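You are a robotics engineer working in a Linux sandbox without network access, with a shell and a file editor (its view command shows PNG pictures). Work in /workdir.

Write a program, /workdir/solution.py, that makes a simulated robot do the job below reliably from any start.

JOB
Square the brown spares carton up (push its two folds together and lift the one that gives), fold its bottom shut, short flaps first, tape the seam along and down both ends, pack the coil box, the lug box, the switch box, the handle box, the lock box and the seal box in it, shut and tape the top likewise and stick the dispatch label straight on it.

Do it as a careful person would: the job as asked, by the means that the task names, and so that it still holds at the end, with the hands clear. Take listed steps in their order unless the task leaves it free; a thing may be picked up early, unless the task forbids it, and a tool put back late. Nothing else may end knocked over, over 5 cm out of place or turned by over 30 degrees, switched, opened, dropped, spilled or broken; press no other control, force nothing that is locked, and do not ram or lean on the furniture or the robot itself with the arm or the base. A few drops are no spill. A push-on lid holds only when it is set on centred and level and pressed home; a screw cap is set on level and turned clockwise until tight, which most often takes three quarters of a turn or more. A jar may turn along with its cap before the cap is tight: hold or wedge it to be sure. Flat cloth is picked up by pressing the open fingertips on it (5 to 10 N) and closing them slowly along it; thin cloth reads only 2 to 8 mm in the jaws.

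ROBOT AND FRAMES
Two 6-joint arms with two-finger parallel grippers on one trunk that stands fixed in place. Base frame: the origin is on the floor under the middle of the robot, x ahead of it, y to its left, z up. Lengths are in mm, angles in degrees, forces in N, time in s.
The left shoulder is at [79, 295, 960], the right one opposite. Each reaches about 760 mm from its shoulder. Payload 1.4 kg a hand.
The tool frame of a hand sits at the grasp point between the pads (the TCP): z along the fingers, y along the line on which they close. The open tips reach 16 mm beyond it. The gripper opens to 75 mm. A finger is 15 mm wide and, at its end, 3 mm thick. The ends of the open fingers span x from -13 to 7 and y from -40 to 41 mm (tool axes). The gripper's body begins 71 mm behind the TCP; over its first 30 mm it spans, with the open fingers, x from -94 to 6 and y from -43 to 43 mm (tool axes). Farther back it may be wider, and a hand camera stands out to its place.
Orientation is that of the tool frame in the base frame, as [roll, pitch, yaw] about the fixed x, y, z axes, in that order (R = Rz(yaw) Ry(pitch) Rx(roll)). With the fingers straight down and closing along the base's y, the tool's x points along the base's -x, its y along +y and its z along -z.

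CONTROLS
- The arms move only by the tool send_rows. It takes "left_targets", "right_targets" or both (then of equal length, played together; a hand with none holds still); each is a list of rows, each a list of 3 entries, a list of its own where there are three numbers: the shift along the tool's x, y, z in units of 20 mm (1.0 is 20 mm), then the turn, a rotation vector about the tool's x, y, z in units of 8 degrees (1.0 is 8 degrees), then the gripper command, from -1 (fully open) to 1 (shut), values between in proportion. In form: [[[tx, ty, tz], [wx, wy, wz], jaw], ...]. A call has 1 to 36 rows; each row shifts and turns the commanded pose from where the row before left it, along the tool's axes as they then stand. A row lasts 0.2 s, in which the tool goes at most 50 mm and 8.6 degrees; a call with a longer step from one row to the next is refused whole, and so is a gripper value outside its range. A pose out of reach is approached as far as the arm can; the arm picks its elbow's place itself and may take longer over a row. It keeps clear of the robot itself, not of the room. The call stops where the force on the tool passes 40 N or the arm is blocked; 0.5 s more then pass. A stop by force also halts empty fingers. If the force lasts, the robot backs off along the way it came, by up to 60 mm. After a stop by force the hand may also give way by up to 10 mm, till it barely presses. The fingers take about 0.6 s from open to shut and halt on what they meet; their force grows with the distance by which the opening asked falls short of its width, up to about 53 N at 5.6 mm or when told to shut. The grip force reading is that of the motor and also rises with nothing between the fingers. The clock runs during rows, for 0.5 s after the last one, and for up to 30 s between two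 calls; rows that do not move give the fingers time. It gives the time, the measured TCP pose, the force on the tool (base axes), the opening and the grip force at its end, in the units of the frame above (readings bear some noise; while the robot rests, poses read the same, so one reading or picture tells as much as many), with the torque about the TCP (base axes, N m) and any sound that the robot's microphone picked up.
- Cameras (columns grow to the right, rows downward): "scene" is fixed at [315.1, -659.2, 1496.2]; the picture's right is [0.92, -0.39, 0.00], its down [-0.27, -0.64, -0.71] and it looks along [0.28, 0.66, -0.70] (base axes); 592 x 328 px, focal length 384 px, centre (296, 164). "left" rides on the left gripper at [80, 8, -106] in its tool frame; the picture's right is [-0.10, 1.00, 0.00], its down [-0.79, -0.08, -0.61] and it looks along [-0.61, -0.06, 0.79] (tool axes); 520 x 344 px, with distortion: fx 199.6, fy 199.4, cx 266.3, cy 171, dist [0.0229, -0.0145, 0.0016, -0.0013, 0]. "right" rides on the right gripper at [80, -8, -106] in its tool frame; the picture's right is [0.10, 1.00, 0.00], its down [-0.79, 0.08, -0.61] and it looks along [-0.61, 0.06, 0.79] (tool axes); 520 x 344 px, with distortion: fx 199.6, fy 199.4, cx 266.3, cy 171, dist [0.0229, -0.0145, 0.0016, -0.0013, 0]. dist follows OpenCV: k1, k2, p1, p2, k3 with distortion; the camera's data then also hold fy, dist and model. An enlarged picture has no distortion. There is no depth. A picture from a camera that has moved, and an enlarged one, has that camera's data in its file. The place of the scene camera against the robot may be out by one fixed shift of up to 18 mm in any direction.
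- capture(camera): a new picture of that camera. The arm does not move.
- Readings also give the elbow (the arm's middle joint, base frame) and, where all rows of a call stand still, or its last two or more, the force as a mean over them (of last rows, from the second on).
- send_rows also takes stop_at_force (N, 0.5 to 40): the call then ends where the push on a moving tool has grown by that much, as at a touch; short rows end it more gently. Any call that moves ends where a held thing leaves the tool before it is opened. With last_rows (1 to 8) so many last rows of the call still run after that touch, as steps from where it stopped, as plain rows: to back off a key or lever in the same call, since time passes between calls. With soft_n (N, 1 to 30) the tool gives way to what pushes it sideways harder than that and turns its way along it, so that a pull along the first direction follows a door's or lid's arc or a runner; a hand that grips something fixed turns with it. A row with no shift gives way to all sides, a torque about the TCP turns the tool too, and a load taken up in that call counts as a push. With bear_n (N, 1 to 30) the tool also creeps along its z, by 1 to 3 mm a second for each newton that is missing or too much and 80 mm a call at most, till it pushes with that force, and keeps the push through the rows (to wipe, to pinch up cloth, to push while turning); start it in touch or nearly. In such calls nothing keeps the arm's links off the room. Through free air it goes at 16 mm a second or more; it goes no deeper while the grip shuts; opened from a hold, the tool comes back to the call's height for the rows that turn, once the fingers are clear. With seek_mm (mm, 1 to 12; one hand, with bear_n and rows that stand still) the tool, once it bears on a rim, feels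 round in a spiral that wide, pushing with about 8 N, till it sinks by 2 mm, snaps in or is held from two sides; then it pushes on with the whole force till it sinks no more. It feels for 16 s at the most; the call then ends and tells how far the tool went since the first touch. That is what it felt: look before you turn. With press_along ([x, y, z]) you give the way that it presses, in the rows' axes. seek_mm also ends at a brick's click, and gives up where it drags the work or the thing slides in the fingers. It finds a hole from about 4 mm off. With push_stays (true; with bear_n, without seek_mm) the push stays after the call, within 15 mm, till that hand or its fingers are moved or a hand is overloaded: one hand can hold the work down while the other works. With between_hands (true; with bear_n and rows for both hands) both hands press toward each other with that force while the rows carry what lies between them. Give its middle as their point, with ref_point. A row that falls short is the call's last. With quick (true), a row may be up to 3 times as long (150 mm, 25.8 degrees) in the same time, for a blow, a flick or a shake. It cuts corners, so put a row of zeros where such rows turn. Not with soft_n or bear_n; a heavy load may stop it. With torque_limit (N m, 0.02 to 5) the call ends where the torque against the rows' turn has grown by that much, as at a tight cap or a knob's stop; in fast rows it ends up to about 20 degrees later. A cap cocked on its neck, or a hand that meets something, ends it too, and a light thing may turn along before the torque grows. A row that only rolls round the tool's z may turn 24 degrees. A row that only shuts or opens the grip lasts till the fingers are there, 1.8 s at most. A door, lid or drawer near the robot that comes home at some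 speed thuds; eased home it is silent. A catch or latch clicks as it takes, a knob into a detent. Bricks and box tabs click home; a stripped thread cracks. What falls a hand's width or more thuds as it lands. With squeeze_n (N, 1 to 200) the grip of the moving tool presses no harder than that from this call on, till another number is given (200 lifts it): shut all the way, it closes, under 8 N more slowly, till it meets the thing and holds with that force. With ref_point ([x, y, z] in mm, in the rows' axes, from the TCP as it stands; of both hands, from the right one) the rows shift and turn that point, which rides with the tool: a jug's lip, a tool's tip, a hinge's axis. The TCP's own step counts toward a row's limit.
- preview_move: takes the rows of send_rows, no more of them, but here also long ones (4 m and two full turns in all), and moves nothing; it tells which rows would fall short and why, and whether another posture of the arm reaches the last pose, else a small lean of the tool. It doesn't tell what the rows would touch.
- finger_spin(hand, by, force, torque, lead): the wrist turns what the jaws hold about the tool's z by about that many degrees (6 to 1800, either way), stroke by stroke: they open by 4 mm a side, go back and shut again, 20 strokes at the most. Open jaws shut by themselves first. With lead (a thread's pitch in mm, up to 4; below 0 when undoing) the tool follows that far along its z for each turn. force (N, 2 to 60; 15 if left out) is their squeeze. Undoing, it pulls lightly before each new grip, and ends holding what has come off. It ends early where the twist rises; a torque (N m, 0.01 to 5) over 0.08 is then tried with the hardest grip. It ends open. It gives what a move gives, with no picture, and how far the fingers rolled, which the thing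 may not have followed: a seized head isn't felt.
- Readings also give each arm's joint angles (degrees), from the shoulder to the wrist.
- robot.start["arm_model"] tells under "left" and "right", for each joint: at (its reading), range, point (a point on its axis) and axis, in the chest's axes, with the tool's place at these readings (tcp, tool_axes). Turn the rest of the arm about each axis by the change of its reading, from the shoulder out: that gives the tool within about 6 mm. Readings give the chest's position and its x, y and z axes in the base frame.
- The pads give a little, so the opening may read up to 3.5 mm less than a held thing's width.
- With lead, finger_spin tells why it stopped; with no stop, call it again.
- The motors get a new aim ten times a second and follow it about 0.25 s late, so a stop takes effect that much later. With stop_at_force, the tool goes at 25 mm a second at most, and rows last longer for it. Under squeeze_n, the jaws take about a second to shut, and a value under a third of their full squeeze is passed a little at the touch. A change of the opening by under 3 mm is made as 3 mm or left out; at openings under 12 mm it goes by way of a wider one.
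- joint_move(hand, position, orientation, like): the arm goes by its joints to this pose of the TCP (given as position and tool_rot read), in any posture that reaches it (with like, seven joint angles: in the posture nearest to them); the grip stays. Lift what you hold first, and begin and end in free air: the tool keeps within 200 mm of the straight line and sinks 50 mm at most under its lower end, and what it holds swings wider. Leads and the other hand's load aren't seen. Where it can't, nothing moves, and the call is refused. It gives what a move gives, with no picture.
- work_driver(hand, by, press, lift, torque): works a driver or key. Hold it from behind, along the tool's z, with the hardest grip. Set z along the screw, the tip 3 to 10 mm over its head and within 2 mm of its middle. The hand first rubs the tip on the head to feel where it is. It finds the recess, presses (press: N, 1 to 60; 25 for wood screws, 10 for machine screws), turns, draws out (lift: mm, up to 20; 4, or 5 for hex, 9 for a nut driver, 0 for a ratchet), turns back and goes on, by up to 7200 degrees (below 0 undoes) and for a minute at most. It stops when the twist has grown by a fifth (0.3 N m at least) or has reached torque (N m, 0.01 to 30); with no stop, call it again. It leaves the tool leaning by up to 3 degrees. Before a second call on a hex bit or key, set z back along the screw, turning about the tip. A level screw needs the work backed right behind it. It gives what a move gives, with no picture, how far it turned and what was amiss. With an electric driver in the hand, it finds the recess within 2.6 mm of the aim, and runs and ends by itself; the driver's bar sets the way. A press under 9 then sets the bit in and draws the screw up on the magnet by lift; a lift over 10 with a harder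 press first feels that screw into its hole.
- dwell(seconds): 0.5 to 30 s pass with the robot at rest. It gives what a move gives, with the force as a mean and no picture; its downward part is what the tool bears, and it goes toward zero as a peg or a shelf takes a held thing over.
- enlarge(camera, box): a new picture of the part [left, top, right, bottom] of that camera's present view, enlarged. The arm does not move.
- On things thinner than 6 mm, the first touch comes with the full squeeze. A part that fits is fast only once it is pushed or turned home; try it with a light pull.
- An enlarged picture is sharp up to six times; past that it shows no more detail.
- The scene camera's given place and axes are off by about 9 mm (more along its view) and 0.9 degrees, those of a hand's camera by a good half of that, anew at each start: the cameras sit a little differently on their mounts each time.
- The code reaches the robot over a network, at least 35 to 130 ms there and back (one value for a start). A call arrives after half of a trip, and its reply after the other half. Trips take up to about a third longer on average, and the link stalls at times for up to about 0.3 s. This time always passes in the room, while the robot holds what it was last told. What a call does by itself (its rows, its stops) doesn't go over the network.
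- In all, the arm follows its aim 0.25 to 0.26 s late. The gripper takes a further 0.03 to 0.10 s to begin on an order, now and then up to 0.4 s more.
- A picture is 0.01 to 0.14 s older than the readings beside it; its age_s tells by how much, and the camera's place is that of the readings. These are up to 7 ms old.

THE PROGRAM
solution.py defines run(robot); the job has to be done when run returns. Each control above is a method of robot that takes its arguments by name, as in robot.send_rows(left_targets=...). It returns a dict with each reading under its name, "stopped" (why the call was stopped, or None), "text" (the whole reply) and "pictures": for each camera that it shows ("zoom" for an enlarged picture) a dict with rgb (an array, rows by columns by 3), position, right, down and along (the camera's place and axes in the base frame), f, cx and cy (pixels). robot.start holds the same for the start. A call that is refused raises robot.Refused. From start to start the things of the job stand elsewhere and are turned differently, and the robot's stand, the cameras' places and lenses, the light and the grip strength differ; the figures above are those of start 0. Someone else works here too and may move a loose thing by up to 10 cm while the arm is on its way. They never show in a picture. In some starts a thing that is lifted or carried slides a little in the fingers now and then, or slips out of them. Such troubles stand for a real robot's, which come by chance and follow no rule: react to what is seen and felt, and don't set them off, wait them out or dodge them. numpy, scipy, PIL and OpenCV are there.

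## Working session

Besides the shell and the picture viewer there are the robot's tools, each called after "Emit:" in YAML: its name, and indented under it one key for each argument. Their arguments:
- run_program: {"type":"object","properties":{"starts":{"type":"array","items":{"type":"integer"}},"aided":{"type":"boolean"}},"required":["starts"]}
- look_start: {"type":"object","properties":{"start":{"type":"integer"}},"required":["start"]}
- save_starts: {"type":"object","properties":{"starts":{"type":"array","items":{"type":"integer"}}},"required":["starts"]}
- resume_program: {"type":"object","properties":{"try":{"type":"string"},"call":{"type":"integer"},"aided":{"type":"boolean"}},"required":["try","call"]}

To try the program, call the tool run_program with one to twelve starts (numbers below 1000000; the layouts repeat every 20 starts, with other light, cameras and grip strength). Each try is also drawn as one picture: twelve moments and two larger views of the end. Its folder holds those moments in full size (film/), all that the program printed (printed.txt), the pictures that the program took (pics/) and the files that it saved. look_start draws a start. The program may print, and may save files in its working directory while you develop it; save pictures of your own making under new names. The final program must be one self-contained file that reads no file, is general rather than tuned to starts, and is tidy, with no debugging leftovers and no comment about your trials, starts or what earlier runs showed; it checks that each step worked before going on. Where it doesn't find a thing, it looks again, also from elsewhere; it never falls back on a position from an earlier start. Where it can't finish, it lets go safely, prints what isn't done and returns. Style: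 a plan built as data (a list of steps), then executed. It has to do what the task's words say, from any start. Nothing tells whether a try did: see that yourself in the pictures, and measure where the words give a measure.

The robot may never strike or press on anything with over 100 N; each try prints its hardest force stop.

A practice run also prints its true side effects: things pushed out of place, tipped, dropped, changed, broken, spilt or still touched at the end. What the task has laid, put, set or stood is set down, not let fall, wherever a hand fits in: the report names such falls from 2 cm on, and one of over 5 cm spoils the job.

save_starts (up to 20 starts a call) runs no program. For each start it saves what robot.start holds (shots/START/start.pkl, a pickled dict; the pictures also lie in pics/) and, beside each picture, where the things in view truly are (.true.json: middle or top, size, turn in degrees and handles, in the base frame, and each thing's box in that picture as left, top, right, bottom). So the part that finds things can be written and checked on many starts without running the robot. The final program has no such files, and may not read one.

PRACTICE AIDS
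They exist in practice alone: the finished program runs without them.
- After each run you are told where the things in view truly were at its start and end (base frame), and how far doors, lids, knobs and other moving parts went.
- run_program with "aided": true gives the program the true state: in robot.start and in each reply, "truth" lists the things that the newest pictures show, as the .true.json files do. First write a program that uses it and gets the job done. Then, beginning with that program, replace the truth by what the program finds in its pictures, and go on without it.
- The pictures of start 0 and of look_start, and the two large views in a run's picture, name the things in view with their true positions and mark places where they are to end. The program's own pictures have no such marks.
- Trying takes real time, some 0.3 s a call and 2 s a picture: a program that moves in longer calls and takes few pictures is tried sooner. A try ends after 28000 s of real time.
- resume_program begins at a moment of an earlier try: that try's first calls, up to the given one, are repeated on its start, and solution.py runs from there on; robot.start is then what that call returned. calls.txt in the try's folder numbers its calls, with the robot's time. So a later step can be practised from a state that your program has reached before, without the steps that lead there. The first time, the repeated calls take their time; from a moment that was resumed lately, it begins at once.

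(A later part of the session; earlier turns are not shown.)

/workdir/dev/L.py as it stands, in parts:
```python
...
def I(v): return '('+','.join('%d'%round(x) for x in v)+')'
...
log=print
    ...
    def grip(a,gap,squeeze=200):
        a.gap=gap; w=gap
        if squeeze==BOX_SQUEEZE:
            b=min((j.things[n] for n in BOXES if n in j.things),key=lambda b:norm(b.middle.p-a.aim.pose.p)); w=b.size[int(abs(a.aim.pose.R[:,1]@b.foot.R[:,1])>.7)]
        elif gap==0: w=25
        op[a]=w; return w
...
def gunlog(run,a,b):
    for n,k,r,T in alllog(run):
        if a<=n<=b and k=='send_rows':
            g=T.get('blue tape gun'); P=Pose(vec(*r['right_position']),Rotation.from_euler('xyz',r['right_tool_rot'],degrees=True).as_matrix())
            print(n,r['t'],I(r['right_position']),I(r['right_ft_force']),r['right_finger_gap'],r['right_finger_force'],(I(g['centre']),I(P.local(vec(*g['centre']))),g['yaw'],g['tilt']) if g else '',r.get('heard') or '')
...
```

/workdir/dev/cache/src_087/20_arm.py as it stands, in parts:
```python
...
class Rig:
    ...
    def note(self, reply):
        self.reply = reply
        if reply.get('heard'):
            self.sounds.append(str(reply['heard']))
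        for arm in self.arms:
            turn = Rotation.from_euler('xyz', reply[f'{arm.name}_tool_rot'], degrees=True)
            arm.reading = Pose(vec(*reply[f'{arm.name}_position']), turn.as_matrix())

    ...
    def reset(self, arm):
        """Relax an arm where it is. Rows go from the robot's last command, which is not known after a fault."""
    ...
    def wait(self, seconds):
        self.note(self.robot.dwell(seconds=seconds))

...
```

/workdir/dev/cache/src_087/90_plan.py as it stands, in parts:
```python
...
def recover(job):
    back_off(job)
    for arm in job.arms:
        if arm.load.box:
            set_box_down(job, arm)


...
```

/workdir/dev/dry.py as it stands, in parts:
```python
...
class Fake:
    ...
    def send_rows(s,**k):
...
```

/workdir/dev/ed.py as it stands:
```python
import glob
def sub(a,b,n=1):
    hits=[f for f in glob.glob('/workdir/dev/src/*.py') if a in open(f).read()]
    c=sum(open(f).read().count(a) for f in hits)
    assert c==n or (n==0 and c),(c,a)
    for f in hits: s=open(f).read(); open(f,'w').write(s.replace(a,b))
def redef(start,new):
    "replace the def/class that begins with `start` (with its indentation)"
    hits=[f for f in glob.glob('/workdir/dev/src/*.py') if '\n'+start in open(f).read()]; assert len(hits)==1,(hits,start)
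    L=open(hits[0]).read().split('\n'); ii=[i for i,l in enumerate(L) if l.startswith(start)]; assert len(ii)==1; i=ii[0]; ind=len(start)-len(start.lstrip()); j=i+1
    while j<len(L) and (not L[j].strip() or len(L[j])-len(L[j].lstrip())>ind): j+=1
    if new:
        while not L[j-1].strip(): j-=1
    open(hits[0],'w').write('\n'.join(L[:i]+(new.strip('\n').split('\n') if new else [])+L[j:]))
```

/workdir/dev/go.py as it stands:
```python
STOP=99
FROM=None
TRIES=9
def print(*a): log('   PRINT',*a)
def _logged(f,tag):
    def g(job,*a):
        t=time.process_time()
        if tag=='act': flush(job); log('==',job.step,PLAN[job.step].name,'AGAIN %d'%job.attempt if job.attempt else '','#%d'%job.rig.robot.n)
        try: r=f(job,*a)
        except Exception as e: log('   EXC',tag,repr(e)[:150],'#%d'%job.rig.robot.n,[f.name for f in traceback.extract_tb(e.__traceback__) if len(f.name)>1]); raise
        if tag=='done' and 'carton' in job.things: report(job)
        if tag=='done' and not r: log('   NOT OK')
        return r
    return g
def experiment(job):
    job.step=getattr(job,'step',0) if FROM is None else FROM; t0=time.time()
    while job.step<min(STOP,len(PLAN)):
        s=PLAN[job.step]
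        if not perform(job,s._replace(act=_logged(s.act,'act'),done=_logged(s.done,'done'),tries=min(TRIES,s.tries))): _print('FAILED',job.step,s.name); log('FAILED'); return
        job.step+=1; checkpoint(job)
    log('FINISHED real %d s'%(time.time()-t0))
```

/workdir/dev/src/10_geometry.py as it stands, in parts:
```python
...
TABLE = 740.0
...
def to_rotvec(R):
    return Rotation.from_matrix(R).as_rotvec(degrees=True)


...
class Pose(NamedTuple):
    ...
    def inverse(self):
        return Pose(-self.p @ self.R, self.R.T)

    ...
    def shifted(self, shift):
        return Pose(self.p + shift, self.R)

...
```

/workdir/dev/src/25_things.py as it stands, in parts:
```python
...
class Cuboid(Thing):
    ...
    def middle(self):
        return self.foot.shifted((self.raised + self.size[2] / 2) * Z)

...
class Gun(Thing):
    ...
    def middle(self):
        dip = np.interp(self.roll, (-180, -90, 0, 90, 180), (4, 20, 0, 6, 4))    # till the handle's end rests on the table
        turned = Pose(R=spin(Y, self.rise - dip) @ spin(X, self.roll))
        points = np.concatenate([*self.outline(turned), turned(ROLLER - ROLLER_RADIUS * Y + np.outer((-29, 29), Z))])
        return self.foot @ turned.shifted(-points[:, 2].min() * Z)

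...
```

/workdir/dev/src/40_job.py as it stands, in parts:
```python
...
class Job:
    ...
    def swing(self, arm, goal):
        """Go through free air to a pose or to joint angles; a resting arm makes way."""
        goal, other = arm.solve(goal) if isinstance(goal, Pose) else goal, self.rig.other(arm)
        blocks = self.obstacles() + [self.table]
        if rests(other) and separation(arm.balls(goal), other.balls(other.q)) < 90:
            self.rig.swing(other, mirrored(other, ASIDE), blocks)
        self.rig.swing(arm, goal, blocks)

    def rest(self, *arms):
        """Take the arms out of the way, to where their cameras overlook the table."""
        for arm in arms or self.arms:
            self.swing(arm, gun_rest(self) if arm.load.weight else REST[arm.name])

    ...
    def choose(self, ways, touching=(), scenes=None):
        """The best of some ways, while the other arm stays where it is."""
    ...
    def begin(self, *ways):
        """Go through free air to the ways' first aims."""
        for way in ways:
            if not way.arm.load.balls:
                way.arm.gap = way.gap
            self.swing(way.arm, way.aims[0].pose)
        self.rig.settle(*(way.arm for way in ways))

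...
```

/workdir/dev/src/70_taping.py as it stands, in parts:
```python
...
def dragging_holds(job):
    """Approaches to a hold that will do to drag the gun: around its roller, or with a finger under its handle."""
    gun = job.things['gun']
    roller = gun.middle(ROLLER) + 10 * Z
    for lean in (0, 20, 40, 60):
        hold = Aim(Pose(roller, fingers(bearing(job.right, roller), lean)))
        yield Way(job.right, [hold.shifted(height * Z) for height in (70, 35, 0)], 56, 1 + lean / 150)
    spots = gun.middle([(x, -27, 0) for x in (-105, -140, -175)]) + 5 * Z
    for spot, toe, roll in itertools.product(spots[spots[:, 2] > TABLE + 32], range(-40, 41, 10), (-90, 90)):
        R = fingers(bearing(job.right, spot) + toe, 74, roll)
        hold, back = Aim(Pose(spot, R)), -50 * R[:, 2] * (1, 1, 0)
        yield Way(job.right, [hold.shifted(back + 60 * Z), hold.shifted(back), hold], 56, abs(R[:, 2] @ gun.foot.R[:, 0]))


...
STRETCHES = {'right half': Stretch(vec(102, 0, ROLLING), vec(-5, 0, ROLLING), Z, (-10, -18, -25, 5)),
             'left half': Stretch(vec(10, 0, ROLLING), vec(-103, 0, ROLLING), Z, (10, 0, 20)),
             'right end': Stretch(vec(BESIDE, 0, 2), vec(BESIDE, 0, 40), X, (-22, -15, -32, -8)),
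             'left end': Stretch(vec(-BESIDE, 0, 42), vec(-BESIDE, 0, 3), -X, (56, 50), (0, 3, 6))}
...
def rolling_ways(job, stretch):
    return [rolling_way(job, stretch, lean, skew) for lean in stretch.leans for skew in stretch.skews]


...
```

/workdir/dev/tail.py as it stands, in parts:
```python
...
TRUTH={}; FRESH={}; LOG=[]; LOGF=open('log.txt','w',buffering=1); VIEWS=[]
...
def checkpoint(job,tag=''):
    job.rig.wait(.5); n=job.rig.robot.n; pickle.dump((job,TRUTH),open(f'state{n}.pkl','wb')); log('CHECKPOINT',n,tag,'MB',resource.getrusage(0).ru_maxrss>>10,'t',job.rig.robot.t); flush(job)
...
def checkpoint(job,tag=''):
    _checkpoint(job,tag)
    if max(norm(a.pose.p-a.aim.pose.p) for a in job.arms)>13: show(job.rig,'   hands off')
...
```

View /workdir/pics/m.png

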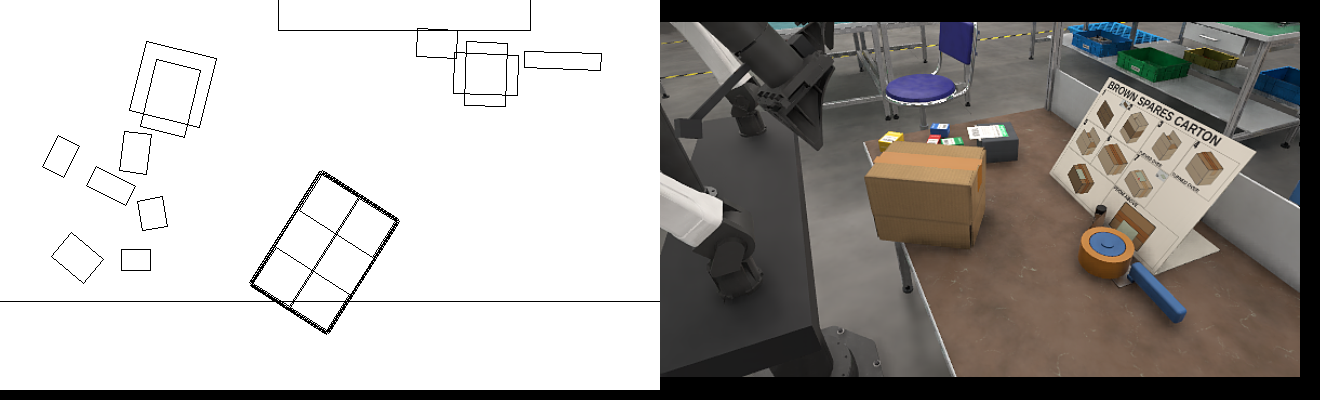

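```bash
cd /workdir/dev; sed -i 's/for x in (-105, -140, -175)/for x in (-105, -135, -160)/' src/70_taping.py; python3 b.py go 088_start66:562:15 VERBOSE=1 TRIES=2
```

```text
smoke ok send_rows
```

Emit:
resume_program:
  try: "088_start66"
  call: 562
  aided: true

```text
start 66: the program ran to its end; ended at 1268 s after 143 calls; force stops 0; side effects: spares gun is still touched; picture: runs/094_start66/film.png
truly, at the start (base frame, mm): brown spares carton middle [520.0, -268.0, 742.0], turned -88.0 degrees; coil box middle [464.0, 77.0, 759.0], turned -10.0 degrees; brown spares carton inside top [476.0, -270.0, 818.0], turned -88.0 degrees; lug box middle [620.0, -49.0, 757.0], turned -61.0 degrees; switch box middle [547.0, 81.0, 755.0], turned 48.0 degrees; handle box middle [552.0, 213.0, 754.0], turned -30.0 degrees; lock box middle [514.0, -19.0, 753.0], turned -16.0 degrees; seal box middle [407.0, -3.0, 752.0], turned 99.0 degrees; dispatch label middle [695.0, 114.0, 815.0], turned -105.0 degrees; brown spares carton left bottom flap middle [434.0, -236.0, 748.0], turned to 0.0 degrees (shut 90.0, open 0.0); brown spares carton front bottom flap middle [431.0, -271.0, 742.0], turned to 0.0 degrees (shut 90.0, open 0.0); brown spares carton left wall middle [519.0, -233.0, 748.0], turned to 2.0 degrees (shut 90.0, open 0.0); brown spares carton back bottom flap middle [436.0, -421.0, 751.0], turned to 0.0 degrees (shut 90.0, open 0.0); brown spares carton right bottom flap middle [441.0, -456.0, 744.0], turned to -0.0 degrees (shut 90.0, open 0.0); brown spares carton back wall middle [525.0, -418.0, 751.0], turned to 178.0 degrees (shut 90.0, open 0.0); brown spares carton left top flap middle [604.0, -231.0, 748.0], turned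 to 0.0 degrees (shut 90.0, open 0.0)
truly, at the end (base frame, mm): brown spares carton middle [395.0, -207.0, 866.0], turned -32.0 degrees; coil box middle [430.0, 268.0, 759.0], turned -40.0 degrees; brown spares carton inside top [436.0, -142.0, 911.0], turned -32.0 degrees; lug box middle [601.0, 173.0, 757.0], turned -100.0 degrees; switch box middle [601.0, 295.0, 755.0], turned 60.0 degrees; handle box middle [552.0, 213.0, 754.0], turned -30.0 degrees; lock box middle [505.0, 143.0, 753.0], turned -80.0 degrees; seal box middle [427.0, 172.0, 752.0], turned 0.0 degrees; dispatch label middle [695.0, 114.0, 815.0], turned -105.0 degrees; blue tape gun middle [457.0, -538.0, 987.0], turned 8.0 degrees; brown spares carton left wall middle [344.0, -84.0, 866.0], turned to 87.4 degrees (shut 90.0, open 0.0); brown spares carton left bottom flap middle [375.0, -106.0, 912.0], turned to 91.2 degrees (shut 90.0, open 0.0); brown spares carton front bottom flap middle [415.0, -175.0, 917.0], turned to 90.3 degrees (shut 90.0, open 0.0); brown spares carton back bottom flap middle [462.0, -113.0, 917.0], turned to 90.3 degrees (shut 90.0, open 0.0); brown spares carton back wall middle [482.0, -81.0, 866.0], turned to 92.6 degrees (shut 90.0, open 0.0); brown spares carton right top flap middle [533.0, -204.0, 782.0], turned to 0.1 degrees (shut 90.0, open 0.0)
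truly, parts that move: brown spares carton left bottom flap turns from 90 (shut) to 0 (open) degrees: 0 at the start, 0 to 91.2 on the way, 91.2 at the end; brown spares carton front bottom flap turns from 90 (shut) to 0 (open) degrees: 0 at the start, 0 to 90.3 on the way, 90.3 at the end; brown spares carton left wall turns from 90 (shut) to 0 (open) degrees: 2 at the start, 2 to 87.4 on the way, 87.4 at the end; brown spares carton back bottom flap turns from 90 (shut) to 0 (open) degrees: 0 at the start, 0 to 90.3 on the way, 90.3 at the end; brown spares carton right bottom flap turns from 90 (shut) to 0 (open) degrees: -0 at the start, -0 to 90.2 on the way, 90.1 at the end; brown spares carton back wall turns from 90 (shut) to 0 (open) degrees: 178 at the start, 92.6 to 178 on the way, 92.6 at the end; brown spares carton left top flap turns from 90 (shut) to 0 (open) degrees: 0 at the start, 0 to 0 on the way, 0 at the end; brown spares carton front top flap turns from 90 (shut) to 0 (open) degrees: 1.5 at the start, 1.5 to 1.5 on the way, 1.5 at the end
```

```bash
cd /workdir/dev; grep -v "move #" /workdir/runs/094_start66/log.txt | cut -c1-170; cat > y_.py <<'E'
exec(open('L.py').read())
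gunlog('094_start66',570,600)
E
python3 y_.py | cut -c1-130
```

```text
== 14 tape the left end of the bottom  #562
  !! 636 1135.9 {'heard': 'snap'}
  !! 637 1137.8 {'stopped': 'stopped in row 7 (right hand): the held thing left the tool; the commanded pose is now the measured one', 'heard': 'thud'}
   reset left  dt 0.8 moved (0,0,0) F (0,-1,0) (0,0,0) 
   reset right  dt 0.8 moved (2,-2,35) F (0,0,-1) (0,0,-1) 
   EXC done Trouble('stopped in row 7 (right hand): the held thing left the tool; the commanded pose is now the measured one') #639 ['taped', 'see_carton', 'rest', 'swing
   PRINT Trouble: stopped in row 7 (right hand): the held thing left the tool; the commanded pose is now the measured one
== 14 tape the left end of the bottom  #639
  !! 700 1266.5 {'heard': 'snap'}
   tint 0 (0,0,0,0,0,0,0,0,0)
   tint 0 (114,127,113,116,117,121,112,116,119)
   seen (429,-142,-32) corner 89  (90,90,90,90) | true bb=90 fb=90 lb=91 lw=87 rb=90 c(395,-207,866) -32 90
CHECKPOINT 705  MB 164 t 1268.3
FINISHED real 329 s
570 1011.1 (695,-571,804) (0,1,0) 56.4 0.0 ('(746,-450,769)', '(-125,19,51)', 88.0, 0) 
571 1011.9 (697,-572,806) (0,0,0) 56.4 0.1 ('(746,-450,769)', '(-125,22,49)', 88.0, 0) 
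572 1012.8 (697,-572,804) (-2,1,0) 56.4 0.0 ('(746,-450,769)', '(-125,20,49)', 88.0, 0) 
573 1014.8 (746,-576,805) (-2,0,1) 56.4 0.1 ('(746,-450,769)', '(-128,30,1)', 88.0, 0) 
574 1015.7 (746,-574,805) (0,0,0) 56.4 0.1 ('(746,-450,769)', '(-125,31,1)', 88.0, 0) 
575 1017.1 (745,-574,800) (0,0,-1) 38.1 58.7 ('(746,-449,769)', '(-126,26,0)', 88.0, 0) 
576 1021.5 (563,-683,797) (4,1,0) 38.1 57.3 ('(573,-558,769)', '(-127,18,12)', 88.0, 0) 
577 1023.0 (559,-690,803) (0,0,0) 55.9 0.1 ('(573,-558,769)', '(-134,21,15)', 88.0, 0) 
578 1025.6 (507,-690,852) (0,0,-1) 55.9 0.1 ('(573,-558,769)', '(-139,59,76)', 88.0, 0) 
579 1030.7 (324,-425,989) (1,0,0) 0.0 43.5 ('(573,-558,769)', '(-263,-15,242)', 88.0, 0) 
581 1034.1 (484,-513,958) (-1,0,0) 0.0 43.9 ('(573,-558,769)', '(-39,52,203)', 88.0, 0) 
584 1039.2 (585,-658,861) (-1,1,0) 62.1 0.0 ('(573,-558,769)', '(124,-53,20)', 88.0, 0) 
585 1040.1 (585,-662,859) (3,-1,0) 62.1 0.0 ('(573,-558,769)', '(126,-52,16)', 88.0, 0) 
587 1042.1 (587,-667,794) (-1,0,1) 62.1 0.1 ('(573,-558,769)', '(103,-23,-39)', 88.0, 0) 
588 1042.9 (585,-667,788) (2,-2,-1) 62.1 0.0 ('(573,-558,769)', '(101,-19,-42)', 88.0, 0) 
589 1043.8 (585,-666,788) (-1,1,0) 62.1 0.1 ('(573,-558,769)', '(100,-19,-42)', 88.0, 0) 
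590 1044.6 (584,-666,788) (-3,2,0) 62.1 0.0 ('(573,-558,769)', '(101,-18,-41)', 88.0, 0) 
591 1046.2 (580,-667,786) (0,0,2) 21.9 58.9 ('(557,-564,782)', '(87,-21,-56)', 94.0, 25) 
592 1048.1 (582,-662,848) (1,0,-3) 21.9 59.3 ('(557,-560,843)', '(87,-24,-54)', 94.0, 27) 
593 1050.9 (420,-688,852) (0,0,-4) 21.9 59.0 ('(492,-613,851)', '(84,-31,-53)', 32.0, 27) 
594 1052.6 (421,-689,803) (0,0,-4) 21.9 58.6 ('(493,-614,802)', '(84,-31,-54)', 32.0, 28) 
595 1053.4 (420,-689,798) (0,0,-3) 21.9 59.7 ('(492,-613,798)', '(84,-32,-54)', 32.0, 28) 
596 1054.6 (420,-688,786) (1,-1,-5) 21.9 59.7 ('(492,-613,785)', '(83,-32,-53)', 32.0, 28) 
597 1056.5 (418,-689,782) (2,1,1) 21.9 58.6 ('(491,-613,783)', '(85,-30,-56)', 32.0, 27) 
598 1057.9 (419,-691,784) (0,1,4) 61.8 0.1 ('(505,-623,769)', '(99,-26,-41)', 24.0, 0) 
599 1059.4 (415,-686,845) (0,1,-1) 61.8 0.0 ('(505,-623,769)', '(123,-51,11)', 24.0, 0) 
600 1064.0 (323,-426,991) (-1,1,-1) 0.0 41.2 ('(505,-623,769)', '(-228,-98,243)', 24.0, 0) 
```

```bash
cd /workdir/dev; cat > y_.py <<'E'
from ed import *
sub("for x in (-105, -135, -160)]) + 5 * Z","for x in (-105, -135, -160)]) + 10 * Z")
sub("spots[:, 2] > TABLE + 32]","spots[:, 2] > TABLE + 37]")
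sub("hold.shifted(back), hold], 56,","hold.shifted(back), hold], 66,")
E
python3 y_.py; python3 - <<'E'
s=open('/workdir/dev/go.py').read()
if 'def drop(' not in s:
    s=s.replace("        job.step+=1; checkpoint(job)\n","        job.step+=1\n        if job.step in DROPS: drop(job)\n        checkpoint(job)\n")
    s+='''DROPS=()
def drop(job):
    rng=np.random.default_rng(job.rig.robot.n); rig=job.rig; a=job.right
    def bad(commands,**k):
        P=commands[a]; k=rng.choice([i for i,p in enumerate(P) if -440<p.p[1]<-320]); rows=[]
        for i,pose in enumerate(P[:k+2]):
            step,a.command=a.command.inverse()@pose,pose
            rows.append([(step.p/20).tolist(),(to_rotvec(step.R)/8).tolist(),1 if i<k else -1])
        rig.note(rig.robot.send_rows(right_targets=rows+[[[0,0,0],[0,0,0],-1]]*3)); rig.reset(a); rig.wait(1); log('   !! DROPPED',I(a.reading.p))
    try:
        way=job.choose(rolling_ways(job,STRETCHES[rng.choice(['right end','right half'])]),['carton']); out=rng.random()<.5
        if not out: job.begin(way)
        rig.send=bad
        try: job.swing(a,way.aims[0].pose) if out else job.rest(a)
        finally: del rig.send
        rig.grip(a,0); recover(job)
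    except Exception as e: log('   EXC drop',repr(e))
_lg=locate_gun
def locate_gun(job):
    g=_lg(job); t=TRUTH['blue tape gun']; log('   gun',I((g.x,g.y,g.yaw,g.roll,g.rise)),'err',I(job.G(t['centre'])-g.middle((-37.5,-9.5,0))),'#%d'%job.rig.robot.n); return g
'''
    open('/workdir/dev/go.py','w').write(s)
E
export OMP_NUM_THREADS=1; (python3 feas.py 6 | tail -3 | cut -c1-200) & (python3 feas.py 17 | tail -3| cut -c1-200); wait; python3 b.py go "DROPS=(31,32,33)"; df -h /workdir | tail -1
```

```text
smoke ok send_rows
/dev/vda        252G   11G   71G  13% /Traceback (most recent call last):
  File "/workdir/dev/feas.py", line 32, in <module>
    j=mkjob(s); print(s,*[n[:2]+I((c.x,c.y)) for n,c in j.stations.items() if c!=STATIONS[n][0]],whole(j),flush=True)
                                                                                                 ~~~~~^^^
  File "/workdir/dev/feas.py", line 25, in whole
    else: dry(j,k,k+1)
          ~~~^^^^^^^^^
  File "<string>", line 56, in dry
  File "src", line 2679, in carry_out
  File "src", line 1764, in slide_flat
AttributeError: 'Job' object has no attribute 'last_turn'
Traceback (most recent call last):
  File "/workdir/dev/feas.py", line 32, in <module>
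    j=mkjob(s); print(s,*[n[:2]+I((c.x,c.y)) for n,c in j.stations.items() if c!=STATIONS[n][0]],whole(j),flush=True)
                                                                                                 ~~~~~^^^
  File "/workdir/dev/feas.py", line 25, in whole
    else: dry(j,k,k+1)
          ~~~^^^^^^^^^
  File "<string>", line 56, in dry
  File "src", line 2679, in carry_out
  File "src", line 1764, in slide_flat
AttributeError: 'Job' object has no attribute 'last_turn'
```

```bash
cd /workdir/dev; echo "Job.last_turn=0" >> L.py; echo "Job.last_turn=0" >> tail.py; export OMP_NUM_THREADS=1; (python3 feas.py 6 | tail -3 | cut -c1-200) & (python3 feas.py 17 | tail -3| cut -c1-200); wait; python3 b.py go "DROPS=(31,32,33)"
```

```text
6 op(423,-230) tu(443,-145) pa(433,-65) ta(433,-140) 12:0.28 31:0.28 se,co,lo,sw,lu,lu,co,lu,sw,ha  73s
17 tu(403,-145) pa(393,-65) 12:0.28 31:0.28 se,lo,co,co,lu,sw,se  71s
smoke ok send_rows
```

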